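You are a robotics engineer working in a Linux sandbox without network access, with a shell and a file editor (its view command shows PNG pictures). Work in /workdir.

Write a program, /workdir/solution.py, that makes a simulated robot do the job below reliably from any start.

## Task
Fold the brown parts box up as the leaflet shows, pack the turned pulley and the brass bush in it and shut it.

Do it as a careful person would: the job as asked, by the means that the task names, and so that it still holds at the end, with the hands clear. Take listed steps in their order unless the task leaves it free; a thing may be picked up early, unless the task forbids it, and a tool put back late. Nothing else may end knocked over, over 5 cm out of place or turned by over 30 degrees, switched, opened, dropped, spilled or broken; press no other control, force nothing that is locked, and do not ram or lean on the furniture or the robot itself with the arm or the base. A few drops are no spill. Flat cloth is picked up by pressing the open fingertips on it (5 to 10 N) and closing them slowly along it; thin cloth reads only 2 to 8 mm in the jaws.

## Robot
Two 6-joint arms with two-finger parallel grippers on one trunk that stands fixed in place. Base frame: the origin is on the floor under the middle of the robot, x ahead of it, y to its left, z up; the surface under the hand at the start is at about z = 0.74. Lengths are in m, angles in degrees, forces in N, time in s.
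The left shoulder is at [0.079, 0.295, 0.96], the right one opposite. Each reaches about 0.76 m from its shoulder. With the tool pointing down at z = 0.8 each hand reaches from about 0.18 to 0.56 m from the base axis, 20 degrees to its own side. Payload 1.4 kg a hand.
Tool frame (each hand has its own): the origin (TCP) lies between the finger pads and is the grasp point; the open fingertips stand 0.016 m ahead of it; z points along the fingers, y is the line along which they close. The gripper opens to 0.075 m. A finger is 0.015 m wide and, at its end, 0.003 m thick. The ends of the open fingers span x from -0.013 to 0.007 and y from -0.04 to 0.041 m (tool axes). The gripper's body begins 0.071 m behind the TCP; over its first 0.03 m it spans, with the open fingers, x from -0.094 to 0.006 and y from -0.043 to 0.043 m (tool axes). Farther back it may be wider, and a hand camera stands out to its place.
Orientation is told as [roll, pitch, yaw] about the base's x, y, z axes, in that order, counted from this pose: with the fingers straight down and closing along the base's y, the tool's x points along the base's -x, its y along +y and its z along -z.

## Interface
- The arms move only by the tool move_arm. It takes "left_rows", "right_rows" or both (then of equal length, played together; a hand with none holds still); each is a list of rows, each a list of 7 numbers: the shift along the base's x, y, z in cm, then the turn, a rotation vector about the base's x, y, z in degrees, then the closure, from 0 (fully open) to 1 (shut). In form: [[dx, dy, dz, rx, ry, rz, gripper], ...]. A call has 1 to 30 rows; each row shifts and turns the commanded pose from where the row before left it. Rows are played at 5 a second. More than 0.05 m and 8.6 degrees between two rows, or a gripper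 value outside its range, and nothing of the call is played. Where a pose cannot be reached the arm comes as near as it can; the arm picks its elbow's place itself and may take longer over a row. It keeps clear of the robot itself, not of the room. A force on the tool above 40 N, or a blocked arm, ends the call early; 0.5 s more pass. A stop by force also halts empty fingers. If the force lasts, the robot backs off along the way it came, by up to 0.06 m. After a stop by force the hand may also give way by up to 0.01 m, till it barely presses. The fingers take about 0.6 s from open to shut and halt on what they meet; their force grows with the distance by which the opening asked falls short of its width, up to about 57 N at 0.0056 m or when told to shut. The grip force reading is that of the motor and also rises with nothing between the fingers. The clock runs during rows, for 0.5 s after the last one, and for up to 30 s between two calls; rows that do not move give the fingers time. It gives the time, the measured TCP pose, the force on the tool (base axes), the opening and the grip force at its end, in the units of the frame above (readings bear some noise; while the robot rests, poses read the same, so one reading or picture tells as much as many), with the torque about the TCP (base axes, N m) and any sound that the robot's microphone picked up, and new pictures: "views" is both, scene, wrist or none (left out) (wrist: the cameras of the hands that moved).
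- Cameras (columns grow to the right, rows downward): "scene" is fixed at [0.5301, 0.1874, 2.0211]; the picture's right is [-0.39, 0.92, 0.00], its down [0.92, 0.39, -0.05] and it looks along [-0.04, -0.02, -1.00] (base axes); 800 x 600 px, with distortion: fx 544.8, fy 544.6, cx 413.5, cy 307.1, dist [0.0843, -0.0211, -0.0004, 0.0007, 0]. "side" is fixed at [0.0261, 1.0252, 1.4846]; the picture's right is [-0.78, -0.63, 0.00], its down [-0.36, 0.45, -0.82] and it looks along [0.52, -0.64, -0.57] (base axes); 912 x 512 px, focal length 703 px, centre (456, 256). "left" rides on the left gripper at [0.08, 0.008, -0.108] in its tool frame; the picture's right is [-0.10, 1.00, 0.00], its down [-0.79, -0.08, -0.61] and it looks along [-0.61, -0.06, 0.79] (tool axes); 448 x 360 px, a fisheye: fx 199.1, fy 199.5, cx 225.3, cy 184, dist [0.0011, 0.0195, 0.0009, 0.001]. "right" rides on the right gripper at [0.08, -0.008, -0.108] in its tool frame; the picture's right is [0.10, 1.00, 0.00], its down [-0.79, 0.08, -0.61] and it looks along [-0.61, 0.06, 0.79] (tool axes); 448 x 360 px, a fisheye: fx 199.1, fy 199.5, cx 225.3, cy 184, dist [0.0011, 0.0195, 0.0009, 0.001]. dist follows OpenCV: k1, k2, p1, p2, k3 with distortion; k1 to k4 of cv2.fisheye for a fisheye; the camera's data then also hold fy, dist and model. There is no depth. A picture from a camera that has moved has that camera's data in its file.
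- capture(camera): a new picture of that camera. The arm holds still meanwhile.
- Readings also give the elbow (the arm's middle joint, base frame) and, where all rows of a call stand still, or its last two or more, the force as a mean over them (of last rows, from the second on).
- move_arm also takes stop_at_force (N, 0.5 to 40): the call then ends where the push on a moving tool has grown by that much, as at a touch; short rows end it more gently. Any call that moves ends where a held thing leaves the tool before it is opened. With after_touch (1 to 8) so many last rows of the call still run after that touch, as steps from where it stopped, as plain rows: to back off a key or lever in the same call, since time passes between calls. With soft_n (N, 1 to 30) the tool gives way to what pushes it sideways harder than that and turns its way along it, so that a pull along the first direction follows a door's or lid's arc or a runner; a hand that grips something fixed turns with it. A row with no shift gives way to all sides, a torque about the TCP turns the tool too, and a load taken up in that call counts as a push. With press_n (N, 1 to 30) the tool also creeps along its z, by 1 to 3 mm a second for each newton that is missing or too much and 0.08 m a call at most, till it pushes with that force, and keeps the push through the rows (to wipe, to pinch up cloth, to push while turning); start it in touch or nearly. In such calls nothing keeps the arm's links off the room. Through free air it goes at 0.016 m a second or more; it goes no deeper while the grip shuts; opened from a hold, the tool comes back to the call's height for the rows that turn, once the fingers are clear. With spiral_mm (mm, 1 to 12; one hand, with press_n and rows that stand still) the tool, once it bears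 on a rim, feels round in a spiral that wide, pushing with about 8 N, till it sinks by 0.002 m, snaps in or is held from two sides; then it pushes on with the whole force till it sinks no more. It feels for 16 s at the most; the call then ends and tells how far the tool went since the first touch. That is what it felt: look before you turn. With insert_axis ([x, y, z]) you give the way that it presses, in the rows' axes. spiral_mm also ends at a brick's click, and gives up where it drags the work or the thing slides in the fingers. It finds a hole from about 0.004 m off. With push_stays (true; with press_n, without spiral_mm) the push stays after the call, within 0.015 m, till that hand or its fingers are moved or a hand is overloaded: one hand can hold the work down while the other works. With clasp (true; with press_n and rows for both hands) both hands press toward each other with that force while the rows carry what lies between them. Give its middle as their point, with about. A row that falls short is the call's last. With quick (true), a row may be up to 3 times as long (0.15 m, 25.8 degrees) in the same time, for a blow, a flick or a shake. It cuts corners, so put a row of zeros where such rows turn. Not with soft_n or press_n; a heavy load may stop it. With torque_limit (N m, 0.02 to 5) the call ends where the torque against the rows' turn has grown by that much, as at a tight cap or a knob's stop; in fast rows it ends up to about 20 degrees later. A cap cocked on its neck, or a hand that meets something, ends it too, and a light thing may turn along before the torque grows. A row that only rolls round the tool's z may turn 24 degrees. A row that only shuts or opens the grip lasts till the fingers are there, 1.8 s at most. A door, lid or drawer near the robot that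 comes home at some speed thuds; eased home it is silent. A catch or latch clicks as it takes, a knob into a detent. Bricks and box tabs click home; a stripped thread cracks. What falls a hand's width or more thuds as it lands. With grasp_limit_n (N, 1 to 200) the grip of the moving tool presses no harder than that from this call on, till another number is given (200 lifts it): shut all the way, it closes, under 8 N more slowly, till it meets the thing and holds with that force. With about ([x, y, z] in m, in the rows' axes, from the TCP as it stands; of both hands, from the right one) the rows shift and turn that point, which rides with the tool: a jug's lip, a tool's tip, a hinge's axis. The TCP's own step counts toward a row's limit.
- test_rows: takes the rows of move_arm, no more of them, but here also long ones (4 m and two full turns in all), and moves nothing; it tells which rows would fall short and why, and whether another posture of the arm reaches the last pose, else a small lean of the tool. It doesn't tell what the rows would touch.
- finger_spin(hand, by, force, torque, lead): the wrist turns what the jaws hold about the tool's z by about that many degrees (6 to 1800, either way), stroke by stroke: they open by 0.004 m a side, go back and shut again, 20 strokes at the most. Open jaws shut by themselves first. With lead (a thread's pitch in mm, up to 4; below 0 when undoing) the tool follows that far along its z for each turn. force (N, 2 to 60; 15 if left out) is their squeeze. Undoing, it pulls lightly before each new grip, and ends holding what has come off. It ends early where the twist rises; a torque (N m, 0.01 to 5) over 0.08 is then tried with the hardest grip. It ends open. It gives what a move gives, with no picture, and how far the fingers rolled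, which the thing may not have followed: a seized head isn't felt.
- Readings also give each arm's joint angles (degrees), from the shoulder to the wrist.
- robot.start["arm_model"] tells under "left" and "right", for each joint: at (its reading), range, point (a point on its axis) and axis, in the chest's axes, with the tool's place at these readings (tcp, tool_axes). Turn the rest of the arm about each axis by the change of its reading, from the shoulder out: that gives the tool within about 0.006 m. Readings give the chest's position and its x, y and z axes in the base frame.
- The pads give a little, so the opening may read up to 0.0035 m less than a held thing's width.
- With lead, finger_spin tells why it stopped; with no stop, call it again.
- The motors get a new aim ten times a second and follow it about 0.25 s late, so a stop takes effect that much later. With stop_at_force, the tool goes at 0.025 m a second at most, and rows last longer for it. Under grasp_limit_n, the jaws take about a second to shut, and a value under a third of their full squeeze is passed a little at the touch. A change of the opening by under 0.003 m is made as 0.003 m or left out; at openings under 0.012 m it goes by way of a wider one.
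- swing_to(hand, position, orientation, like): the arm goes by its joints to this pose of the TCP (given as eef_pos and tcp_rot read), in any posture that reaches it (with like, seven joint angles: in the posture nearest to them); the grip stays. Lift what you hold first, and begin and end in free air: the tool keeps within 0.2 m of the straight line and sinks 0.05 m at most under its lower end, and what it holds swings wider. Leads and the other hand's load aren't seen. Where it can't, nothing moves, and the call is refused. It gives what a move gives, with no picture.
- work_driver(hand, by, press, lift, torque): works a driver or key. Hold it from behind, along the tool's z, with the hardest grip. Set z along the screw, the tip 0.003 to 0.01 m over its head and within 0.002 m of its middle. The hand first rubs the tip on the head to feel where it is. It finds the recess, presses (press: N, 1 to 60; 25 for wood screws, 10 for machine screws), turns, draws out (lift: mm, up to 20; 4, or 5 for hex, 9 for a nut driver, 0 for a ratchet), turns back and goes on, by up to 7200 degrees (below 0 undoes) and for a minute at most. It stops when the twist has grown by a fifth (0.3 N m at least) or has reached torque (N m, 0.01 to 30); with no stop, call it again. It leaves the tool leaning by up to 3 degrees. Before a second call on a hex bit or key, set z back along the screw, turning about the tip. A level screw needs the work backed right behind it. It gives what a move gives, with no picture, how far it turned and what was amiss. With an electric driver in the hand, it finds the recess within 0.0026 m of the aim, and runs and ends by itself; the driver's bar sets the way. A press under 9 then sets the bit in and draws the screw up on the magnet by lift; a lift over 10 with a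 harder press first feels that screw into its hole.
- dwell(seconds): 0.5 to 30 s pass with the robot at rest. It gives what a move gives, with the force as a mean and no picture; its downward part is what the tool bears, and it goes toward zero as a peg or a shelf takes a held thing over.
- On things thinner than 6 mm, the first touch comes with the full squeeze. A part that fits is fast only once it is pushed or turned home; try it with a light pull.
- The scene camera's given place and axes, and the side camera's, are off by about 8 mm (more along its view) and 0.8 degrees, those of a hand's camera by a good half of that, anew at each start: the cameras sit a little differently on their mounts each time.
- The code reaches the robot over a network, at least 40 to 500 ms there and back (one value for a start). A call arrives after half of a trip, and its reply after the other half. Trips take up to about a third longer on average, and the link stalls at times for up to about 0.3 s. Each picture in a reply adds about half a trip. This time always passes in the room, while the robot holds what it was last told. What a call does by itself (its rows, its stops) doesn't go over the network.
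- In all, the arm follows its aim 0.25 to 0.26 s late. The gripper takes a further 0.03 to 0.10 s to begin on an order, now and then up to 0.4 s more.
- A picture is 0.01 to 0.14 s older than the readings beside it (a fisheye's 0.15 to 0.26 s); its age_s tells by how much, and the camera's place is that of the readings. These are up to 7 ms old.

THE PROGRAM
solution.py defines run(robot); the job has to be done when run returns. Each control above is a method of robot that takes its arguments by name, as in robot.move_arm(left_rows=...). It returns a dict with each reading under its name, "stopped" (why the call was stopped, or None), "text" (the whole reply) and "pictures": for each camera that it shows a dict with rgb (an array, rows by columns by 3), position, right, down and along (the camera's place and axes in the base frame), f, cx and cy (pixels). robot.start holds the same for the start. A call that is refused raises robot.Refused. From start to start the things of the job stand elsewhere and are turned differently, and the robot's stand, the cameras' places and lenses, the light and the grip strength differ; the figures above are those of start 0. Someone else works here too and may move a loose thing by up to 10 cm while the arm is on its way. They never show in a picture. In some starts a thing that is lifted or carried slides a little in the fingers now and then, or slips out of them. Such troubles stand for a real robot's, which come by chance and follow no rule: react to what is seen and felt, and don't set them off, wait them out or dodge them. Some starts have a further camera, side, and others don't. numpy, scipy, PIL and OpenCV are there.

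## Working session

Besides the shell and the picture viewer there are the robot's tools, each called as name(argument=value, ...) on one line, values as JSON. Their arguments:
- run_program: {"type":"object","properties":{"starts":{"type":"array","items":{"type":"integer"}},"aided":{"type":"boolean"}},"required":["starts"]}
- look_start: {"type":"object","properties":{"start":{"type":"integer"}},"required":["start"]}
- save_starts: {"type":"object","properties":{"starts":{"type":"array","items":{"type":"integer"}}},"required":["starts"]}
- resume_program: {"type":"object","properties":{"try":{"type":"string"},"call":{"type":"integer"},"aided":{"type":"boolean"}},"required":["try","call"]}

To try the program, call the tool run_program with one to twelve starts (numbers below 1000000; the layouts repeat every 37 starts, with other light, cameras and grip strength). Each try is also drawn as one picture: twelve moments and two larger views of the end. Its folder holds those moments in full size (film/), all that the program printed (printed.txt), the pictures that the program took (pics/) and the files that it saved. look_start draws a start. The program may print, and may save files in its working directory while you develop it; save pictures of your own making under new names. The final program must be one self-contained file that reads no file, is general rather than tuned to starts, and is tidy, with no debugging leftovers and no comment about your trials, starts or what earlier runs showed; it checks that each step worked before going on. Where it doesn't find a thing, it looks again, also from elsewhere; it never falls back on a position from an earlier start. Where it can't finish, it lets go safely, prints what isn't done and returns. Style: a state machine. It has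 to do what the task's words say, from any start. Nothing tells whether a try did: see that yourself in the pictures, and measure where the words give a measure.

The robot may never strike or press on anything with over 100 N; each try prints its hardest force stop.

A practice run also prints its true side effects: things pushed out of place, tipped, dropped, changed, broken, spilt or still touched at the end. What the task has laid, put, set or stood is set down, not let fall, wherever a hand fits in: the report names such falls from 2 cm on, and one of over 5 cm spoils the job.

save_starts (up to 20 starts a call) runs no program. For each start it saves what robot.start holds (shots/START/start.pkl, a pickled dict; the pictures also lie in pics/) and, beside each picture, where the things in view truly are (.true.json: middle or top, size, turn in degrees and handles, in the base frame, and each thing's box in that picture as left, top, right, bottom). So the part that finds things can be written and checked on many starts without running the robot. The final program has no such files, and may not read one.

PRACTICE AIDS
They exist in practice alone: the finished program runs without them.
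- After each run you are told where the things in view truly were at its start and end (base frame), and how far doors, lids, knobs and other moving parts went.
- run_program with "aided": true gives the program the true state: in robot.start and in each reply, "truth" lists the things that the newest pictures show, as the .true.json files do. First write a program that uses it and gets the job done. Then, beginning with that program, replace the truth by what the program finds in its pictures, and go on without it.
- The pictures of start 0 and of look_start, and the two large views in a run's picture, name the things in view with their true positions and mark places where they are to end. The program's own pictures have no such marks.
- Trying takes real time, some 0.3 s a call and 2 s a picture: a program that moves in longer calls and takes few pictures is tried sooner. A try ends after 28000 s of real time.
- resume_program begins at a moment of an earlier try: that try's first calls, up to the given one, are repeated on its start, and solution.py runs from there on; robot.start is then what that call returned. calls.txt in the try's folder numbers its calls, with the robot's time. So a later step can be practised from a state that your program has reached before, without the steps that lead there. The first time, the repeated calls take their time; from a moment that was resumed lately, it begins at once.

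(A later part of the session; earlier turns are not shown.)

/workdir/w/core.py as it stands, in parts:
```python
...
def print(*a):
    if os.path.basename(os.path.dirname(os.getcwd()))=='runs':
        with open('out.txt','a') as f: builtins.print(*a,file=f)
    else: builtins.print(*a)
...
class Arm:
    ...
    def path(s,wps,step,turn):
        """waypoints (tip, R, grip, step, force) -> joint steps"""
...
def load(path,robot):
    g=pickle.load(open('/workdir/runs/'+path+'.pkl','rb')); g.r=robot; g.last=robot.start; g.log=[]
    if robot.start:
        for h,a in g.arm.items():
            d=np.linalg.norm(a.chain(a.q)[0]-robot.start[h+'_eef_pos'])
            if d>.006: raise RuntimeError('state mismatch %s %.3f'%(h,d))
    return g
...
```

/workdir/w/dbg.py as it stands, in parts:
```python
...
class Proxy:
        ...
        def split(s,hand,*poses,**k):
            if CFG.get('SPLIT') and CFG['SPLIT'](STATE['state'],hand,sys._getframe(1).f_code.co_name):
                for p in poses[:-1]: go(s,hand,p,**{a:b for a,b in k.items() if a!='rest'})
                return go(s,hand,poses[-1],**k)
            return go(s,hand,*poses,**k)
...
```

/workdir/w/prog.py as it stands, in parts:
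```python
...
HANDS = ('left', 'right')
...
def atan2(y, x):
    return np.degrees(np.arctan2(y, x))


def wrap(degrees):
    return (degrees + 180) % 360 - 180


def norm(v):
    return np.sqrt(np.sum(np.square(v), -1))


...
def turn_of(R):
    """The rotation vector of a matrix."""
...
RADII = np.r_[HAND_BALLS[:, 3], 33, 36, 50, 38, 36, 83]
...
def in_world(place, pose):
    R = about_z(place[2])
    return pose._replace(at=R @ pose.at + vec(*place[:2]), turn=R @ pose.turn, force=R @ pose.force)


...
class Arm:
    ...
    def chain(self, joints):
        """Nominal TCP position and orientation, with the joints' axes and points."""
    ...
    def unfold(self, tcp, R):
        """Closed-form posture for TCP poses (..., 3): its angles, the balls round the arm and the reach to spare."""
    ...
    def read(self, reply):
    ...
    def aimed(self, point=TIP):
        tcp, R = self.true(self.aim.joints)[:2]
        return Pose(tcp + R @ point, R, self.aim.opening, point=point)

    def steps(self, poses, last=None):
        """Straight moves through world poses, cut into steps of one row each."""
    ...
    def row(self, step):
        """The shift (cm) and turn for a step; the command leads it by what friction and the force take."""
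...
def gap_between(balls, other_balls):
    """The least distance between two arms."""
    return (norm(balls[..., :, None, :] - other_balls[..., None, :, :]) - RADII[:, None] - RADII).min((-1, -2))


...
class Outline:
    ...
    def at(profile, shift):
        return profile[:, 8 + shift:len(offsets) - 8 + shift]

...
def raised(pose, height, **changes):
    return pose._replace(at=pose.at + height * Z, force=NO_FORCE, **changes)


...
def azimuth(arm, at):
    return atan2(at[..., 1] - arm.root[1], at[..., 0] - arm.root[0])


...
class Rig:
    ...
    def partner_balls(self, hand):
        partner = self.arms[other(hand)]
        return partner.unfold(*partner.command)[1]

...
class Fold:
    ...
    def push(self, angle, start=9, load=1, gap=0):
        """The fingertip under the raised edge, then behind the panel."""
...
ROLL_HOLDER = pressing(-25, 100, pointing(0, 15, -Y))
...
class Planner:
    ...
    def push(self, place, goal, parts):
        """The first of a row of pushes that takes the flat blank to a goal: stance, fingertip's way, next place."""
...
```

```bash
cd /workdir
for s in 29 6; do awk '$1>=58 && $1<=200' runs/095_start$s/out.txt | grep -vE "OK L" | sed -E 's/ +/ /g' | cut -c1-150 | head -42; echo; done
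```

```text
 61 126.3 TRUE set_down p[459.0 -354.0 8.0] b[300.0 -381.0 9.0]
 61 126.3 ===== place
 64 134.7 locate v23 l OK m174 c0.01 s0.00 [393.9 -33.4 -108.2] mv [0.2 0.2 0.1] err [13.9 6.6 1.1]
 64 134.7 push_blank [365.0 -40.0 -90.0]
 71 149.0 locate v25 l OK m173 c0.01 s0.00 [387.9 -46.2 -110.2] mv [19.2 6.9 -6.4] err [14.9 6.8 1.3]
 71 149.0 push_blank [365.0 -40.0 -90.0]
 75 165.2 STOPPED stopped in row 20 (right hand): the force on the tool passed its limit at 40 N (the readings are from after the stop); the commanded
 75 165.2 SETBACK stopped in row 20 (right hand): the force on the tool passed its limit at 40 N (the readings are from after the stop); the commanded
 76 165.2 TRUE setback [368.0 -35.0 -102.4] 
 76 165.2 back_off
 81 175.7 ===== place
 84 182.4 locate v27 l OK m177 c0.01 s0.00 [382.0 -29.5 -101.3] mv [-3.6 21.1 9.0] err [14.0 5.5 1.0]
 84 182.4 push_blank [365.0 -40.0 -90.0]
 87 187.4 locate v28 l OK m89 c0.01 s0.00 [378.8 -27.5 -101.5] mv [-3.2 2.0 -0.1] err [10.8 7.5 0.9]
 91 196.9 locate v29 l OK m175 c0.01 s0.00 [383.3 -28.3 -101.1] mv [20.9 6.1 -5.8] err [15.3 6.7 1.2]
 91 196.9 push_blank [365.0 -40.0 -90.0]
 94 201.7 locate v30 l OK m89 c0.01 s0.00 [378.1 -27.1 -101.6] mv [-5.2 1.1 -0.5] err [10.1 7.9 0.7]
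 98 211.2 locate v31 l OK m176 c0.01 s0.00 [383.4 -28.3 -101.1] mv [19.7 4.9 -6.0] err [15.4 6.7 1.2]
 98 211.2 push_blank [365.0 -40.0 -90.0]
 101 216.2 locate v32 l OK m89 c0.01 s0.00 [379.3 -28.3 -101.5] mv [-4.1 -0.0 -0.4] err [11.3 6.7 0.8]
 105 225.8 locate v33 l OK m175 c0.01 s0.00 [383.1 -28.6 -101.2] mv [19.3 4.6 -6.0] err [15.1 6.4 1.2]
 105 225.8 push_blank [365.0 -40.0 -90.0]
 108 230.5 locate v34 l OK m88 c0.01 s0.00 [379.2 -27.8 -101.6] mv [-4.0 0.8 -0.4] err [11.2 7.2 0.8]
 112 240.2 locate v35 l OK m175 c0.01 s0.00 [383.2 -28.5 -101.1] mv [19.7 5.0 -5.9] err [15.2 6.5 1.2]
 112 240.2 push_blank [365.0 -40.0 -90.0]
 115 244.8 locate v36 l OK m88 c0.01 s0.00 [378.2 -27.1 -101.6] mv [-4.9 1.4 -0.5] err [10.2 7.9 0.7]
 119 254.6 locate v37 l OK m176 c0.01 s0.00 [382.9 -29.1 -101.1] mv [19.3 4.4 -6.0] err [14.9 5.9 1.2]
 119 254.6 push_blank [365.0 -40.0 -90.0]
 122 259.3 locate v38 l OK m88 c0.01 s0.00 [379.1 -28.3 -101.5] mv [-3.8 0.8 -0.4] err [11.1 6.7 0.8]
 126 268.9 locate v39 l OK m176 c0.01 s0.00 [383.7 -28.6 -101.1] mv [20.4 5.4 -6.0] err [15.7 6.4 1.2]
 126 268.9 push_blank [365.0 -40.0 -90.0]
 129 273.9 locate v40 l OK m89 c0.01 s0.00 [378.6 -27.2 -101.5] mv [-5.1 1.4 -0.3] err [10.6 7.8 0.9]
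 133 283.5 locate v41 l OK m176 c0.01 s0.00 [383.4 -28.4 -101.1] mv [19.3 5.1 -5.9] err [15.4 6.6 1.3]
 133 283.5 push_blank [365.0 -40.0 -90.0]
 136 288.1 locate v42 l OK m88 c0.01 s0.00 [379.1 -28.0 -101.5] mv [-4.2 0.4 -0.4] err [11.1 7.0 0.8]
 140 297.7 locate v43 l OK m176 c0.01 s0.00 [383.3 -28.5 -101.1] mv [19.5 4.9 -6.0] err [15.3 6.5 1.2]
 166 357.9 ===== sides
 166 357.9 fold_over left left side
 169 362.8 locate v56 r OK m167 c0.01 s0.00 [381.8 -29.6 -101.4] mv [0.2 0.5 0.0] err [13.8 5.4 1.0]
 170 367.2 SETBACK the right hand has no hold on the box @ enter:1705 sides:1794 fold_over:1516 hold:1431
 171 367.2 TRUE setback 
 171 367.2 back_off

 61 118.1 TRUE set_down p[409.0 -345.0 8.0] b[329.0 -355.0 9.0]
 61 118.1 ===== place
 64 123.7 locate v24 l OK m178 c0.02 s0.00 [424.4 20.9 -116.1] mv [1.7 2.3 0.3] err [-2.6 0.9 -0.0]
 64 123.7 push_blank [385.0 0.0 -90.0]
 71 139.5 locate v26 l OK m185 c0.02 s0.00 [376.3 -19.6 -113.1] mv [7.3 3.6 -0.3] err [-3.7 -1.6 -0.3]
 71 139.5 push_blank [385.0 0.0 -90.0]
 75 152.6 STOPPED stopped in row 19 (right hand): the force on the tool passed its limit at 40 N (the readings are from after the stop); the commanded
 75 152.6 SETBACK stopped in row 19 (right hand): the force on the tool passed its limit at 40 N (the readings are from after the stop); the commanded
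 76 152.6 TRUE setback [379.0 -3.0 -104.8] 
 76 152.6 back_off
 81 161.7 ===== place
 84 166.1 locate v28 l OK m181 c0.01 s0.00 [375.3 -5.0 -104.8] mv [-0.3 16.7 8.1] err [-3.7 -2.0 -0.2]
 110 219.9 ===== sides
 110 219.9 fold_over left left side
 113 224.3 locate v41 r OK m173 c0.02 s0.00 [374.3 -4.7 -105.0] mv [-0.3 0.9 0.0] err [-4.7 -1.7 -0.3]
 116 231.1 locate v42 l OK m168 c0.02 s0.00 [376.4 -4.0 -104.8] mv [2.1 0.7 0.2] err [-2.6 -1.0 -0.1]
 116 231.1 poke left left side 33 9
 126 248.8 TRUE poke ls9
 135 278.2 locate v43 r OK m167 c0.02 s0.00 [374.7 -5.1 -105.0] mv [-1.7 -1.1 -0.2] err [-4.3 -2.1 -0.4] | ls85 | T ls87
 136 278.2 TRUE fold_over ls87 lfe-13 lbe-13
 136 278.2 fold_over right right side
 139 286.7 locate v44 l OK m132 c0.02 s0.02 [374.8 -5.3 -104.9] mv [0.2 -0.2 0.1] err [-4.2 -2.3 -0.2]
 142 294.5 locate v45 r OK m174 c0.01 s0.00 [375.6 -5.5 -105.1] mv [0.8 -0.3 -0.2] err [-3.4 -2.5 -0.4]
 142 294.5 poke right right side 33 9
 147 304.3 TRUE poke 
 147 304.3 poke right right side 33 11
 151 312.3 TRUE poke 
 151 312.3 poke right right side 33 13
 156 322.1 TRUE poke 
 165 352.8 locate v46 l OK m181 c0.01 s0.00 [374.9 -6.3 -104.7] mv [-0.7 -0.8 0.3] err [-4.1 -2.3 -0.3] | | T 
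 166 352.8 TRUE fold_over 
 166 352.8 SETBACK the right side does not stand @ enter:1705 sides:1795
 167 352.8 TRUE setback 
 167 352.8 back_off
 172 361.9 ===== sides
 172 361.9 fold_over right right side
 175 366.0 locate v47 l OK m133 c0.02 s0.03 [375.3 -5.0 -104.8] mv [0.3 1.3 -0.0] err [-3.7 -1.0 -0.3]
 178 373.8 locate v48 r OK m176 c0.01 s0.00 [375.7 -6.1 -104.9] mv [0.4 -1.1 -0.2] err [-3.3 -2.1 -0.5]
 178 373.8 poke right right side 33 9
 182 382.1 TRUE poke 
 182 382.1 poke right right side 33 11
 186 390.1 TRUE poke 
```

```bash
cd /workdir; cat > w/t34.py <<'E'
"""free-air lag (measured - aimed) per checkpoint"""
import sys,pickle,glob,os; sys.path.insert(0,'/workdir/w')
from prog import *
for a in sys.argv[1:]:
    r_,s=a.split('_'); D='runs/%03d_start%s'%(int(r_),s)
    cs=sorted(int(os.path.basename(p)[2:-4]) for p in glob.glob(D+'/s_*'))[3:]
    out={h:[] for h in HANDS}
    for c in cs:
        job,st,_=pickle.load(open(D+'/s_%d.pkl'%c,'rb'))
        for h,arm in job.arms.items():
            if arm.aimed().at[2]>50 and not arm.aim.force.any():
                p,R=arm.chain(arm.aim.joints)[:2]; out[h].append((c,*(arm.reading[0]-p),norm(turn_of(arm.reading[1]@R.T))))
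    for h in HANDS:
        A=np.array(out[h]); print(a,h[0],' '.join('%d:(%.0f %.0f %.0f|%.1f)'%(B[0,0],*np.median(B[:,1:],0)) for B in np.array_split(A,7)))
E
python3 w/t34.py 95_29 95_6 95_12 95_4 95_8 95_14; grep -n "STOPPED" runs/095_start{4,8,14}/out.txt | cut -c1-90
```

```text
95_29 l 61:(-1 0 0|0.9) 84:(-0 3 2|0.7) 105:(0 2 2|0.8) 126:(-1 -0 2|0.9) 145:(-0 1 1|0.5) 158:(0 -1 4|1.0) 169:(-1 -0 2|0.7)
95_29 r 64:(-1 -1 2|1.2) 87:(-9 -24 2|4.7) 108:(-10 -22 2|4.7) 129:(-10 -22 2|4.6) 147:(-10 -21 2|4.6) 158:(-9 -27 -0|4.7) 169:(-11 -25 -2|5.0)
95_6 l 61:(-2 1 1|1.0) 81:(0 1 -1|0.3) 93:(-1 1 -0|0.4) 102:(-3 1 2|0.4) 110:(-3 1 1|0.4) 139:(-1 -2 1|0.4) 200:(-1 0 -0|0.6)
95_6 r 64:(-2 0 1|0.8) 84:(-12 -10 -2|2.7) 95:(-10 -9 -2|2.7) 106:(-10 -12 -3|2.6) 135:(-12 -11 -1|2.6) 172:(-11 -11 -0|2.3) 207:(-11 -11 -1|2.3)
95_12 l 61:(-1 0 0|0.5) 88:(-2 -0 1|0.4) 150:(4 -0 4|2.2) 225:(8 -3 8|2.5) 289:(-3 1 -2|0.9) 422:(-1 1 -2|1.1) 466:(-1 3 -3|1.1)
95_12 r 64:(-1 -0 2|0.6) 90:(-0 -1 -1|0.4) 151:(-2 -1 1|0.4) 208:(-0 -0 1|0.6) 292:(0 -1 1|0.5) 399:(-0 -2 1|0.6) 463:(-1 -1 2|0.4)
95_4 l 64:(-1 -1 1|0.4) 93:(-0 1 3|0.3) 133:(-0 -0 1|0.4) 228:(-0 -1 1|0.5) 293:(-3 1 -0|0.6) 441:(-3 2 -3|0.9) 503:(-2 3 -2|0.9)
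95_4 r 67:(-2 -4 5|1.1) 95:(-1 -1 -1|0.5) 140:(-2 0 2|0.3) 210:(1 -1 1|0.7) 296:(1 -1 1|0.4) 418:(-3 -0 1|0.4) 503:(-2 1 2|0.7)
95_8 l 61:(-2 0 -0|0.6) 90:(-1 1 3|0.6) 129:(-1 -1 1|0.4) 225:(-1 0 2|0.6) 289:(-2 1 -0|0.8) 454:(-3 2 -0|0.7) 495:(-3 3 -2|1.1)
95_8 r 64:(-4 0 1|0.6) 92:(-0 -1 -0|0.4) 136:(-2 0 -1|0.5) 206:(-1 -1 -0|0.6) 292:(-1 -1 0|0.3) 431:(-1 -1 2|0.4) 492:(-1 2 2|0.7)
95_14 l 60:(-1 1 -0|0.5) 115:(-1 2 1|0.5) 141:(-2 2 1|0.6) 257:(-2 0 1|0.6) 347:(-2 0 -0|0.7) 439:(-3 1 0|0.7) 525:(-2 3 -1|1.1)
95_14 r 60:(-3 -2 1|0.4) 118:(-3 -2 1|0.5) 144:(-1 -0 2|0.5) 246:(1 -1 1|0.8) 336:(-0 -0 1|0.6) 429:(-1 -1 -1|0.4) 524:(-0 -2 -0|0.6)
runs/095_start4/out.txt:32:  55  125.1  STOPPED stopped in row 1 (right hand): the held th
runs/095_start4/out.txt:108: 330  814.5 STOPPED stopped in row 1 (right hand): the held th
runs/095_start4/out.txt:110: 338  827.7  STOPPED stopped in row 4 (right hand): the held t
runs/095_start4/out.txt:111: 341  832.7  STOPPED stopped in row 4 (right hand): the held t
runs/095_start8/out.txt:107: 327  792.7 STOPPED stopped in row 1 (right hand): the held th
runs/095_start8/out.txt:111: 352  831.5  STOPPED stopped in row 4 (right hand): the held t
runs/095_start14/out.txt:29:  54  113.2  STOPPED stopped in row 13 (right hand): the held 
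runs/095_start14/out.txt:137: 394  839.3 STOPPED stopped in row 1 (right hand): the held t
runs/095_start14/out.txt:138: 396  841.7 STOPPED stopped in row 1 (right hand): the held t
runs/095_start14/out.txt:140: 401  849.9  STOPPED stopped in row 4 (right hand): the held 
runs/095_start14/out.txt:141: 403  853.0  STOPPED stopped in row 3 (right hand): the held 
runs/095_start14/out.txt:142: 405  856.1  STOPPED stopped in row 4 (right hand): the held 
```

```bash
cd /workdir; cat > w/t35.py <<'E'
"""all pushes of given runs: stance, way, predicted and actual move"""
import sys,pickle,glob,os,re; sys.path.insert(0,'/workdir/w')
from prog import *
np.set_printoptions(precision=0,suppress=True,linewidth=170)
for a in sys.argv[1:]:
    r_,s=a.split('_'); D='runs/%03d_start%s'%(int(r_),s); L=open(D+'/out.txt').read().splitlines(); P=None; n=0
    for k,l in enumerate(L):
        if ' push_blank ' in l and 'TRUE' not in l:
            n+=1
            if n>(3 if s=='29' else 9): break
            c=l.split()[0]; job=pickle.load(open(D+'/s_%s.pkl'%c,'rb'))[0]; P=job.planner
            (h,t,sp),way,after=P.push(job.box.place,P.places['sides'],list(job.parts.values()))
            d=way[-1]-way[0]; rel=wrap(atan2(d[1],d[0])-azimuth(job.arms[h],way[2]))
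            nxt=' '.join(L[k+1:k+3]); mv=re.findall(r'mv \[([^\]]*)\]',nxt)
            print(a,c,h[0],t,sp,'at',way[0][:2],'len %.0f dir %.0f'%(norm(d),rel),'pred',after-job.box.place,'STOP' if 'STOPPED' in nxt else 'miss '+mv[-1])
E
python3 w/t35.py 95_29 95_6 95_14 95_34 95_22 95_4 95_8 95_7 95_12 | sed -E 's/\.([] ])/\1/g; s/ +/ /g'
```

```text
95_29 64 l 18 0 at [553 86] len 52 dir -129 pred [-25 -20 4] miss 19.2 6.9 -6.4
95_29 71 r 35 0 at [ 611 -228] len 138 dir 64 pred [-13 22 21] STOP
95_29 84 l 35 0 at [633 58] len 51 dir -174 pred [-20 -5 6] miss 20.9 6.1 -5.8
95_6 64 l 18 65 at [598 117] len 89 dir -127 pred [-55 -44 3] miss 7.3 3.6 -0.3
95_6 71 r 35 0 at [ 560 -207] len 138 dir 51 pred [ 3 20 23] STOP
95_14 79 l 0 0 at [434 500] len 51 dir -119 pred [-12 -21 -5] miss -1.7 1.7 2.6
95_14 86 l 0 -65 at [307 487] len 187 dir -63 pred [ 17 -21 -32] miss -1.7 -10.9 2.4
95_14 94 l -22 0 at [233 364] len 139 dir -69 pred [ 56 -107 1] miss -20.6 0.6 -6.1
95_14 101 l -22 0 at [242 244] len 89 dir -39 pred [ 41 -58 3] miss -11.4 -1.0 -3.7
95_14 108 l 0 65 at [414 202] len 138 dir -19 pred [ 35 -16 -25] miss -3.1 -5.6 5.8
95_34 64 l 0 0 at [301 281] len 186 dir -78 pred [-28 -51 36] miss 16.3 -1.7 -4.6
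95_34 72 l 0 0 at [282 127] len 186 dir -22 pred [ 2 -58 36] miss 16.1 4.0 -4.8
95_34 80 l 18 0 at [602 247] len 187 dir -178 pred [-78 -21 33] miss -4.0 -6.9 -2.9
95_34 88 r 35 0 at [ 585 -166] len 184 dir 64 pred [-57 63 27] miss 18.4 -12.7 -13.0
95_34 96 r 0 65 at [353 -58] len 138 dir -32 pred [ 39 -13 25] miss -0.7 14.1 -1.2
95_34 103 l 0 0 at [414 314] len 187 dir -121 pred [ -19 -109 31] miss 2.0 -11.2 -5.2
95_34 111 r 35 0 at [631 -84] len 53 dir 67 pred [-3 7 7] miss 0.5 1.3 -3.1
95_22 70 l 35 -65 at [690 117] len 186 dir -121 pred [-95 -22 -33] miss -5.2 -7.5 9.1
95_22 78 l 35 0 at [556 314] len 185 dir -82 pred [-63 -74 -29] miss 36.1 33.5 19.7
95_22 86 r 0 0 at [ 450 -130] len 138 dir 144 pred [-47 22 -22] miss -4.0 7.6 3.1
95_22 93 l 0 0 at [297 326] len 187 dir -29 pred [ 28 -56 -30] miss 10.5 2.8 3.0
95_22 101 l 18 0 at [451 260] len 186 dir -35 pred [ 21 -30 -33] miss 1.8 -8.8 9.1
95_4 67 l 0 -65 at [445 350] len 187 dir -136 pred [ -32 -114 29] miss -11.8 -4.0 -3.7
95_4 75 l 0 0 at [288 236] len 88 dir -73 pred [ 14 -55 10] miss 0.3 4.2 -2.0
95_8 64 l 0 0 at [508 313] len 187 dir -127 pred [ -38 -130 28] miss 5.5 3.3 -4.5
95_8 72 l 18 0 at [550 172] len 52 dir -126 pred [-21 -24 4] miss 18.9 13.0 -6.1
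95_7 64 l 0 -65 at [514 283] len 187 dir -128 pred [ -49 -126 28] miss -4.2 -0.0 -4.7
95_12 64 l 0 -65 at [538 303] len 187 dir -124 pred [ -58 -148 22] miss 0.6 3.6 -5.2
```

```bash
cd /workdir; grep -rhoE "row [0-9]+: [a-z' ]+" runs/*/out.txt | sed -E 's/row [0-9]+: //' | sort | uniq -c; cat > w/t36.py <<'E'
import sys,pickle,glob,os,re; sys.path.insert(0,'/workdir/w')
from prog import *
np.set_printoptions(precision=0,suppress=True,linewidth=170)
for f in 'runs/095_start14/s_349.pkl','runs/095_start14/s_360.pkl','runs/095_start34/s_389.pkl':
    job=pickle.load(open(f,'rb'))[0]; arm=job.arms['left']; w=lambda p:in_world(job.box.place,p)
    st=arm.steps([w(p) for p in (raised(ROLL_HOLDER,10,step=20),ROLL_HOLDER._replace(step=5),ROLL_HOLDER._replace(force=-18*Z))])
    print(job.box.place,'right',job.arms['right'].aimed().at)
    for k,s in enumerate(st):
        arm.row(s); ang,b,sp=arm.unfold(*arm.command); tr=np.hypot(np.maximum(b[:,0]-158,0),np.maximum(b[:,2]-149,0))+np.minimum(np.maximum(b[:,0]-158,b[:,2]-149),0)-RADII
        if k>=len(st)-5: print(' ',k+1,arm.command[0],'trunk %.0f'%tr.min(),tr.argmin(),b[tr.argmin()],'apart %.0f'%gap_between(b,job.rig.partner_balls('left')),s.joints,'spare %.0f'%sp)
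E
python3 w/t36.py
```

```text
      7 joint 
     21 the arm would meet the other arm
     13 the arm would meet the robot's body
[355. -63.  19.] right [ 326. -190.  157.]
  8 [285.  33.   4.] trunk 22 10 [187.  33. 120.] apart 112 [ 40.  32. 121.  13.  82.  58.] spare 213
  9 [279.  43.  -4.] trunk 18 10 [183.  38. 114.] apart 117 [ 40.  32. 121.  13.  82.  58.] spare 215
  10 [273.  53. -11.] trunk 13 10 [178.  43. 107.] apart 122 [ 40.  32. 121.  13.  82.  58.] spare 216
  11 [267.  63. -18.] trunk 9 10 [174.  48. 101.] apart 127 [ 40.  32. 121.  13.  82.  58.] spare 218
  12 [261.  73. -25.] trunk 4 10 [169.  53.  95.] apart 133 [ 40.  32. 121.  13.  82.  58.] spare 220
[356. -64.  19.] right [ 240. -420.  170.]
  8 [287.  33.   4.] trunk 23 10 [188.  29. 120.] apart 340 [ 40.  32. 121.  13.  82.  58.] spare 213
  9 [281.  43.  -4.] trunk 19 10 [184.  34. 113.] apart 339 [ 40.  32. 121.  13.  82.  58.] spare 214
  10 [275.  53. -12.] trunk 15 10 [180.  39. 106.] apart 338 [ 40.  32. 121.  13.  82.  58.] spare 216
  11 [268.  63. -19.] trunk 10 10 [175.  45. 100.] apart 337 [ 40.  32. 121.  13.  82.  58.] spare 218
  12 [262.  73. -25.] trunk 6 10 [171.  50.  94.] apart 337 [ 40.  32. 121.  13.  82.  58.] spare 220Traceback (most recent call last):
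  File "/workdir/w/t36.py", line 5, in <module>
    job=pickle.load(open(f,'rb'))[0]; arm=job.arms['left']; w=lambda p:in_world(job.box.place,p)
                    ~~~~^^^^^^^^
FileNotFoundError: [Errno 2] No such file or directory: 'runs/095_start34/s_389.pkl'
```

```bash
cd /workdir && wc -l src/*.py && cat src/e_rig.py src/g_plan.py
```

```text
   210 src/a_base.py
   209 src/b_arm.py
   209 src/c_view.py
   183 src/d_track.py
   165 src/e_rig.py
   177 src/f_poses.py
   190 src/g_plan.py
   326 src/h_hands.py
   356 src/j_job.py
  2025 total
# ---------------------------------------------------------------- moving

def raised(pose, height, **changes):
    return pose._replace(at=pose.at + height * Z, force=NO_FORCE, **changes)


def shifted(pose, *shift):
    return pose._replace(at=pose.at + shift)


def azimuth(arm, at):
    return atan2(at[..., 1] - arm.root[1], at[..., 0] - arm.root[0])


def outward(arm, at, tilt=0, spin=0, lean=0, opening=None):
    """A world pose in which the hand faces away from its shoulder, or is spun or leant from there."""
    heading = azimuth(arm, at)
    ahead, aside = about_z(heading).T[:2]
    turn = rotation(cross(ahead, Z) * tilt) @ pointing(heading + spin, lean, aside)
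    return Pose(at, turn, opening)


class Rig:
    """Plays the moves of both arms and finds free ways for them."""

    def __init__(self, robot, room):
        self.robot, self.room = robot, room
        self.arms = {hand: Arm(hand, robot.start) for hand in HANDS}
        self.carrying, self.heard, self.slack = False, '', set()
        self.clutter = np.empty((0, 3))

    def take(self, reply):
        for arm in self.arms.values():
            arm.read(reply)
        self.heard += ''.join(line for line in reply['text'].splitlines() if line.startswith('heard'))
        if reply.get('stopped'):
            self.slack = set(HANDS)
            for arm in self.arms.values():
                arm.forget_command()
        return reply

    def play(self, hand, steps, rest=0, resumes=4, **options):
        """Sends steps as rows. A hand whose command a stop has reset takes up its last aim again."""
        arm, steps = self.arms[hand], steps + steps[-1:] * rest
        hands, self.slack = self.slack | {hand}, set()
        rows, origins = {name: [] for name in hands}, []
        for number, step in enumerate(steps):
            moves = {name: self.arms[name].row(step if name == hand else self.arms[name].aim) for name in hands}
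            parts = int(max(max(norm(move[:3]) / 4.9, norm(move[3:]) / 8.5) for move in moves.values())) + 1
            origins += [number] * parts
            for name, move in moves.items():
                grip = float(np.clip(1 - self.arms[name].aim.opening / FULL_OPENING, 0, 1))
                rows[name] += [[*map(float, move / parts), grip]] * parts
        for first in range(0, len(origins), 30):
            chunk = {name + '_rows': rows[name][first:first + 30] for name in hands}
            reply = self.take(self.robot.move_arm(**chunk, views='none', **options))
            if reply['stopped']:
                nearest = min(origins[first:first + 30], key=lambda number: norm(steps[number].joints - arm.joints))
                arm.aim = steps[nearest]
                if 'held thing' in reply['stopped'] and self.carrying:
                    raise Dropped('the part slipped out of the fingers')
                if 'held thing' not in reply['stopped'] or not resumes:
                    raise Setback(reply['stopped'])
                return self.play(hand, steps[nearest:], 0, resumes - 1, **options)
            if 'out of reach' in reply['text']:
                self.resync(hand)
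                raise NoWay(f'the {hand} arm fell short')

    def resync(self, hand):
        """Makes the robot's command and this program's record of it agree again, if need be a little farther out."""
        arm = self.arms[hand]
        for shift in (0, 0, 0), (15, 0, 5), (30, 0, 20), (0, 0, 40):
            position, R = arm.reading[0] + shift, arm.reading[1]
            S = R @ DOWN
            angles = atan2(S[2, 1], S[2, 2]), atan2(-S[2, 0], np.hypot(*S[:2, 0])), atan2(S[1, 0], S[0, 0])
            arm.command, arm.heading_on = (position, R), np.zeros(6)
            arm.aim = arm.aim._replace(joints=arm.solve(position, R, arm.joints, arm.chain)[0], force=NO_FORCE)
            with suppress(self.robot.Refused):
                return self.take(self.robot.swing_to(hand=hand, position=((position + TABLE_TOP) / 1e3).tolist(),
                                                     orientation=list(map(float, angles))))
        arm.aim = arm.aim._replace(joints=arm.joints)
        arm.forget_command()

    def move(self, hand, poses, rest=0, **options):
        self.play(hand, self.arms[hand].steps(poses), rest, **options)

    def wait(self, seconds):
        self.take(self.robot.dwell(seconds=seconds))

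    def picture(self, camera):
        return self.robot.capture(camera=camera)['pictures'][camera]

    def margin(self, hand, tcp, R):
        """How many mm TCP poses are from the arm's limits, the trunk and the leaflet; and the balls round the arm."""
        _, balls, margin = self.arms[hand].posture(tcp, R)
        return np.minimum(margin, self.room.gap(balls) - 10), balls

    def margin_of(self, hand, pose):
        return self.margin(hand, pose.at - pose.turn @ pose.point, pose.turn)[0]

    def partner_balls(self, hand):
        partner = self.arms[other(hand)]
        return partner.unfold(*partner.command)[1]

    def apart(self, hand, pose):
        balls = self.margin(hand, pose.at - pose.turn @ pose.point, pose.turn)[1]
        return gap_between(balls, self.partner_balls(hand))

    def clearance(self, hand, way):
        """The least distance to the other arm, the room and the clutter at each of these joint angles."""
        tcp, R = map(np.array, zip(*(self.arms[hand].true(joints)[:2] for joints in way)))
        margin, balls = self.margin(hand, tcp, R)
        apart = gap_between(balls, self.partner_balls(hand)) - 10
        tips = np.stack([tcp + R @ (TIP + (0, y, 0)) for y in (-38, 0, 38)], 1)
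        lowest = np.concatenate([tips, balls[:, 1:9], balls[:, 10:12]], 1)
        floor = lowest[..., 2].min(1) - 10
        if len(self.clutter):
            floor = np.minimum(floor, norm(lowest[:, :, None] - self.clutter).min((1, 2)) - 15)
        return np.minimum(np.minimum(margin + 10, apart), floor)

    def fly(self, hand, pose, rest=0):
        """Goes to a world pose in free air: up, across by the joints, and down."""
        arm = self.arms[hand]
        start, end = arm.aim.joints, arm.joints_for(pose)
        enough = min(25, *self.clearance(hand, [start, end]) - 4)
        best = -np.inf, None
        for vias in self.detours(arm, arm.aimed(pose.point), pose, start, end):
            stops = [start, *vias, end]
            way = [a + (b - a) * part for a, b in zip(stops, stops[1:]) if abs(b - a).max() > .01
                   for part in np.linspace(0, 1, int(abs(b - a).max() / 6) + 2)[1:]] or [end]
            best = max(best, (self.clearance(hand, way).min(), way), key=lambda entry: entry[0])
            if best[0] >= enough:
                break
        if best[0] < min(enough, 5):
            raise NoWay(f'the {hand} hand finds no free way')
        openings = [arm.aim.opening] * (len(best[1]) // 3) + [arm.aim.opening if pose.opening is None else pose.opening]
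        self.play(hand, [Step(joints, openings[min(k, len(openings) - 1)], NO_FORCE, pose.point)
                         for k, joints in enumerate(best[1])], rest)

    def detours(self, arm, here, there, start, end):
        """Lists of joint angles to pass on the way, the shortest first."""
        def joints(pose, near=None):
            return [arm.joints_for(pose, near)] if arm.posture(pose.at - pose.turn @ pose.point, pose.turn)[2] > 0 else []

        yield []
        spin = np.eye(6)[5] * (end[5] - start[5])
        for height in 110, 170, 240, 310:
            up, down = (joints(raised(pose, max(0, height - pose.at[2])), near) or [near]
                        for pose, near in ((here, start), (there, end)))
            yield from (up + down, up + [up[0] + spin] + down, up + [down[0] - spin] + down)
            for x, share in product((270, 340), (.5, 1, 0)):
                at = vec(x, here.at[1] + share * (there.at[1] - here.at[1]), height + 30)
                yield up + joints(outward(arm, at, 10)) + down

    def park(self, hand):
        """Takes a hand to its own side, as far from the work as the leaflet allows."""
        def merit(pose):
            away = norm((self.clutter - pose.at)[:, :2]).min(initial=200)
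            return min(self.margin_of(hand, pose), 40) + .15 * away - .05 * pose.at[2] - .02 * abs(pose.at[1])

        side = 1 if hand == 'left' else -1
        self.fly(hand, max((outward(self.arms[hand], vec(x, side * y, z), opening=0) for z in (170, 290)
                            for x, y in ((290, 300), (250, 350), (240, 420), (200, 490))), key=merit))


# ---------------------------------------------------------------- where to work

Station = namedtuple('Station', 'usual moments angles swing', defaults=((0,),))
STANDING = {'left side': 90, 'right side': 90}
WALLED = {name: 90 for name in NAMES if name.endswith(('side', 'ear'))}
ROLLED = {'front wall': 90, 'wall top': 82, 'inner wall': 98}


def stations():
    """For each stage: the box's usual place, the hands' most awkward poses there, how the box is folded, and the
    turns through which it arrives."""
    def both(worker, holder, poses):
        return [{worker: pose, other(worker): holder} for pose in poses]

    def folding(folds):
        return [moment for hand, fold in folds.items() for moment in both(hand, fold.holder, fold.key_poses())]

    def turning(sx, sy):
        grips = ((1, -20, 0), (1, 25, 0), (1, 148, 0), (1, 88, 50)) if sy > 0 else (
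            (1, -20, 0), (1, 0, 0), (1, 70, 0), (1, 40, 50), (-1, 35, 0), (-1, 140, 0), (-1, 84, 50))
        poses = [ear_pinch(sx, sy, angle, sx * flip, lift=lift) for flip, angle, lift in grips]
        return Station(vec(385, 0, -90), both(SIDE_NAME[sx], ear_holder(sx, sy), poses), STANDING)

    front = (both('right', INNER_WALL.holder, [INNER_WALL.beyond(15, 0), FRONT_START, *FRONT_WALL.key_poses()[1:]])
             + both('right', ROLL_HOLDER, [ROLL[0], ROLL[7], astride(9, 0)]))
    lid = (folding({'left': FLAP}) + both('left', TOP_HOLDER, [
        flap_pinch(0, 50, 30, 25), flap_pinch(50, 50, 0), shifted(lid_push(10, 0), 0, 55, 0), lid_push(88, 40)])
           + both('right', BACKSTOP, [Tuck(55, 116).both(), Tuck(90, 90).rear_only(0, 40, NO_FORCE)])
           + [{'right': pose} for pose in (OFF_THE_TOP, BEFORE_TUCK, *(part_in_box(part, part.slot) for part in PARTS))])
    return {'sides': Station(vec(385, 0, -90), folding(SIDES), {}),
            **{ear_name(*ear): turning(*ear) for ear in EARS},
            'front': Station(vec(360, -60, 0), front, WALLED, (-60, -40, -20, 0)),
            'wings': Station(vec(285, 0, -90), folding(WINGS), WALLED | ROLLED),
            'lid': Station(vec(355, -65, 0), lid, WALLED | ROLLED, (-60, -40, -20, 0))}


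STATIONS = stations()


def compose(places, offsets):
    """Places after moves that are given in the box frame."""
    return places + dot(about_z(places[..., 2]), offsets[..., None, :])


def from_column(points):
    """How far points are from the column that carries the trunk."""
    return np.maximum(points[..., 0] - 90, abs(points[..., 1]) - 130)


def push_choices():
    """Pushes of one fingertip on the flat blank's edge: the fingertip's way, and the blank's moves along it."""
    def covered(out, along):
        return on_blank(BLANK, RIM + out * RIM_OUT + along * cross(Z, RIM_OUT)) >= 0

    free = covered(-4, 11) & covered(-4, -11) & (norm(RIM_OUT) > 0)
    for out, along in product((6, 16, 30), (-12, 0, 12)):
        free &= ~covered(out, along)
    ways, moves, gyration = [], [], 135
    for point, out in zip(RIM[free][::3] * (1, 1, 0), RIM_OUT[free][::3]):
        for slant, length in product((-12, 0, 12), (35, 70, 120, 170)):
            direction, lever = about_z(slant) @ -out, point - BLANK_MIDDLE
            rate = cross(lever, direction)[2] / gyration ** 2 + 1e-6
            pivot = BLANK_MIDDLE + cross(Z, direction) / rate
            turns = np.degrees(np.linspace(0, length, 5) * np.sign(rate) / norm(point - pivot))
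            moves.append(pivot - about_z(turns) @ pivot + turns[:, None] * Z)
            ways.append([point + 20 * out, *placed(moves[-1], [point + out])[:, 0]])
    return np.array(ways), np.array(moves), RIM[free][::5]


class Planner:
    """Chooses places for the box and the parts, and ways to get them there."""

    OFFSETS = grid(span(140, 20), span(180, 20), span(50, 10))
    WAYS, MOVES, EDGE = push_choices()
    STANCES = [(hand, tilt, spin) for tilt in (0, 18, 35, -22) for spin in (0, 65, -65) for hand in HANDS]

    def __init__(self, rig, room):
        self.rig, self.room = rig, room
        self.shunned = {name: [] for name in STATIONS}
        self.places = {name: self.best_place(name) for name in STATIONS}
        self.stances = np.zeros(room.SHAPE, int)
        for bit, (hand, tilt, spin) in enumerate(self.STANCES):
            self.stances |= (self.reach(hand, room.cells, tilt, spin) > 12).reshape(room.SHAPE) << bit

    def best_place(self, name):
        places = STATIONS[name].usual + self.OFFSETS
        return places[np.argmin(self.shortfall(name, places) + .04 * distance(self.OFFSETS, 0))]

    def shun(self, name, place):
        """Gives up a place at which a hand has lacked room."""
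        self.shunned[name].append(place)
        self.places[name] = self.best_place(name)

    def reach(self, hand, points, tilt, spin=0):
        """The margin of a hand that faces away from its shoulder with its tip at these points."""
        R = about_z(azimuth(self.rig.arms[hand], points)) @ rotation(-Y * tilt) @ pointing(spin)
        return self.rig.margin(hand, points - R @ TIP, R)[0]

    def margin(self, hand, pose, places):
        R = about_z(places[:, 2]) @ pose.turn
        return self.rig.margin(hand, placed(places, [pose.at])[:, 0] - R @ pose.point, R)

    def shortfall(self, name, places):
        """By how many mm a stage's work lacks room at each of these places."""
        station, reach, apart = STATIONS[name], np.inf, np.inf
        for moment in station.moments:
            margins, balls = zip(*(self.margin(hand, pose, places) for hand, pose in moment.items()))
            reach = np.minimum(reach, np.min(margins, 0))
            apart = np.minimum(apart, gap_between(*balls)) if len(balls) == 2 else apart
        touched = [pose.at for moment in station.moments for pose in moment.values() if pose.at[2] < 8]
        footing = self.room.on_table(placed(places, touched + [vec(-30, 30), vec(30, 30)])).min(1)
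        card = placed(places, np.vstack(placed(grid([0], [0], station.swing), card_points(station.angles, 40))))
        trunk = np.where(card[..., 2] > 15, card[..., 0] - TRUNK_FRONT, from_column(card)).min(1)
        lacks = (12 - reach, 22 - apart, 25 - footing, 20 - self.room.from_leaflet(card).min(1), 15 - trunk,
                 *(45 - distance(places, place) for place in self.shunned[name]))
        return sum(np.maximum(lack, 0) for lack in lacks)

    def suits(self, name, place, lenience=0):
        here, there = self.shortfall(name, np.array([place, self.places[name]]))
        return here < there + 8 + 2 * lenience and distance(place, self.places[name]) < 35 + 6 * lenience

    def push(self, place, goal, parts):
        """The first of a row of pushes that takes the flat blank to a goal: stance, fingertip's way, next place."""
        def leeway(places):
            edge = placed(places, self.EDGE)
            room = [self.room.from_leaflet(edge) - 25, from_column(edge) - 10, *(norm(edge - at) - 50 for at in parts)]
            return np.minimum(np.min(room, (0, -1)), self.room.on_table(placed(places, [BLANK_MIDDLE]))[..., 0] - 90)

        beam, firsts, best = place[None], None, (np.inf, None)
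        least = min(0, leeway(place) - 3)
        for depth in range(7):
            tips = placed(beam, self.WAYS.reshape(-1, 3)).reshape(len(beam), *self.WAYS.shape)
            stances = np.bitwise_and.reduce(self.room.lookup(self.stances, tips), -1)
            good = (stances > 0) & (self.room.on_table(tips).min(-1) > 15)
            for at in parts:
                good &= norm(tips - at).min(-1) > 55
            origin, choice = np.nonzero(good)
            places = compose(beam[origin, None], self.MOVES[choice][:, [2, 4]])
            cost = distance(places[:, 1], goal) + np.where(leeway(places).min(1) < least, np.inf, 0)
            order = np.argsort(cost)[:np.isfinite(cost).sum()]
            if not len(order):
                break
            keep = order[np.sort(np.unique(np.rint(places[order, 1] / (30, 30, 10)), True, axis=0)[1])[:25]]
            if firsts is None:
                openers = [(stances[0, k], tips[0, k], after) for k, after in zip(choice, places[:, 1])]
            beam, firsts = places[keep, 1], keep if firsts is None else firsts[origin[keep]]
            best = min(best, (cost[keep[0]] + 20 * depth, firsts[0]), key=lambda entry: entry[0])
            if cost[keep[0]] < 20:
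                break
        if best[1] is None:
            raise Setback('there is no way to push the blank')
        bits, way, after = openers[best[1]]
        return self.STANCES[int(bits & -bits).bit_length() - 1], way, after

    def carry(self, place, goal):
        """The grip on a side wall that takes the box farthest toward a goal, and the places on the way."""
        places = way_between(place, goal, int(distance(place, goal) / 12) + 2)
        best = None
        for hand, sx, flip in product(HANDS, (-1, 1), (1, -1)):
            margin = np.minimum(*(self.margin(hand, wall_pinch(sx, flip, lift=lift), places)[0] for lift in (0, 40)))
            count = np.cumprod(margin > 3).sum()
            if count > 1 and (best is None or (count, margin[:count].min()) > best[0]):
                best = (count, margin[:count].min()), (hand, sx, flip, places[:count])
        if best is None:
            raise Setback('no hand reaches a side of the box')
        return best[1]

    def work_area(self, place):
        """Points that the card or a fingertip will pass."""
        points = []
        for name, station in STATIONS.items():
            points += [*placed(way_between(place, self.places[name], 10), card_points(station.angles)),
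                       placed(self.places[name], [pose.at for moment in station.moments for pose in moment.values()])]
            place = self.places[name]
        return cKDTree(np.vstack(points) * (1, 1, 0))

    def spot(self, area, origin, tilt, others):
        """A place on the table where a part is out of the way."""
        cells = self.room.cells
        cells = cells[(self.room.on_table(cells) > 40) & (cells[:, 0] > 210) & (cells[:, 1] < 50)]
        good = (self.reach('right', cells, tilt) > 12) & (self.reach('right', cells, PACKING_TILT) > 25)
        for at in others:
            good &= norm(cells - at) > 75
        cells = cells[good]
        if not len(cells):
            raise Setback('there is no room for the parts')
        return cells[np.argmax(np.minimum(area.query(cells)[0], 100) + np.minimum(self.room.on_table(cells), 70) / 2
                               - .04 * norm(cells - origin))]
```

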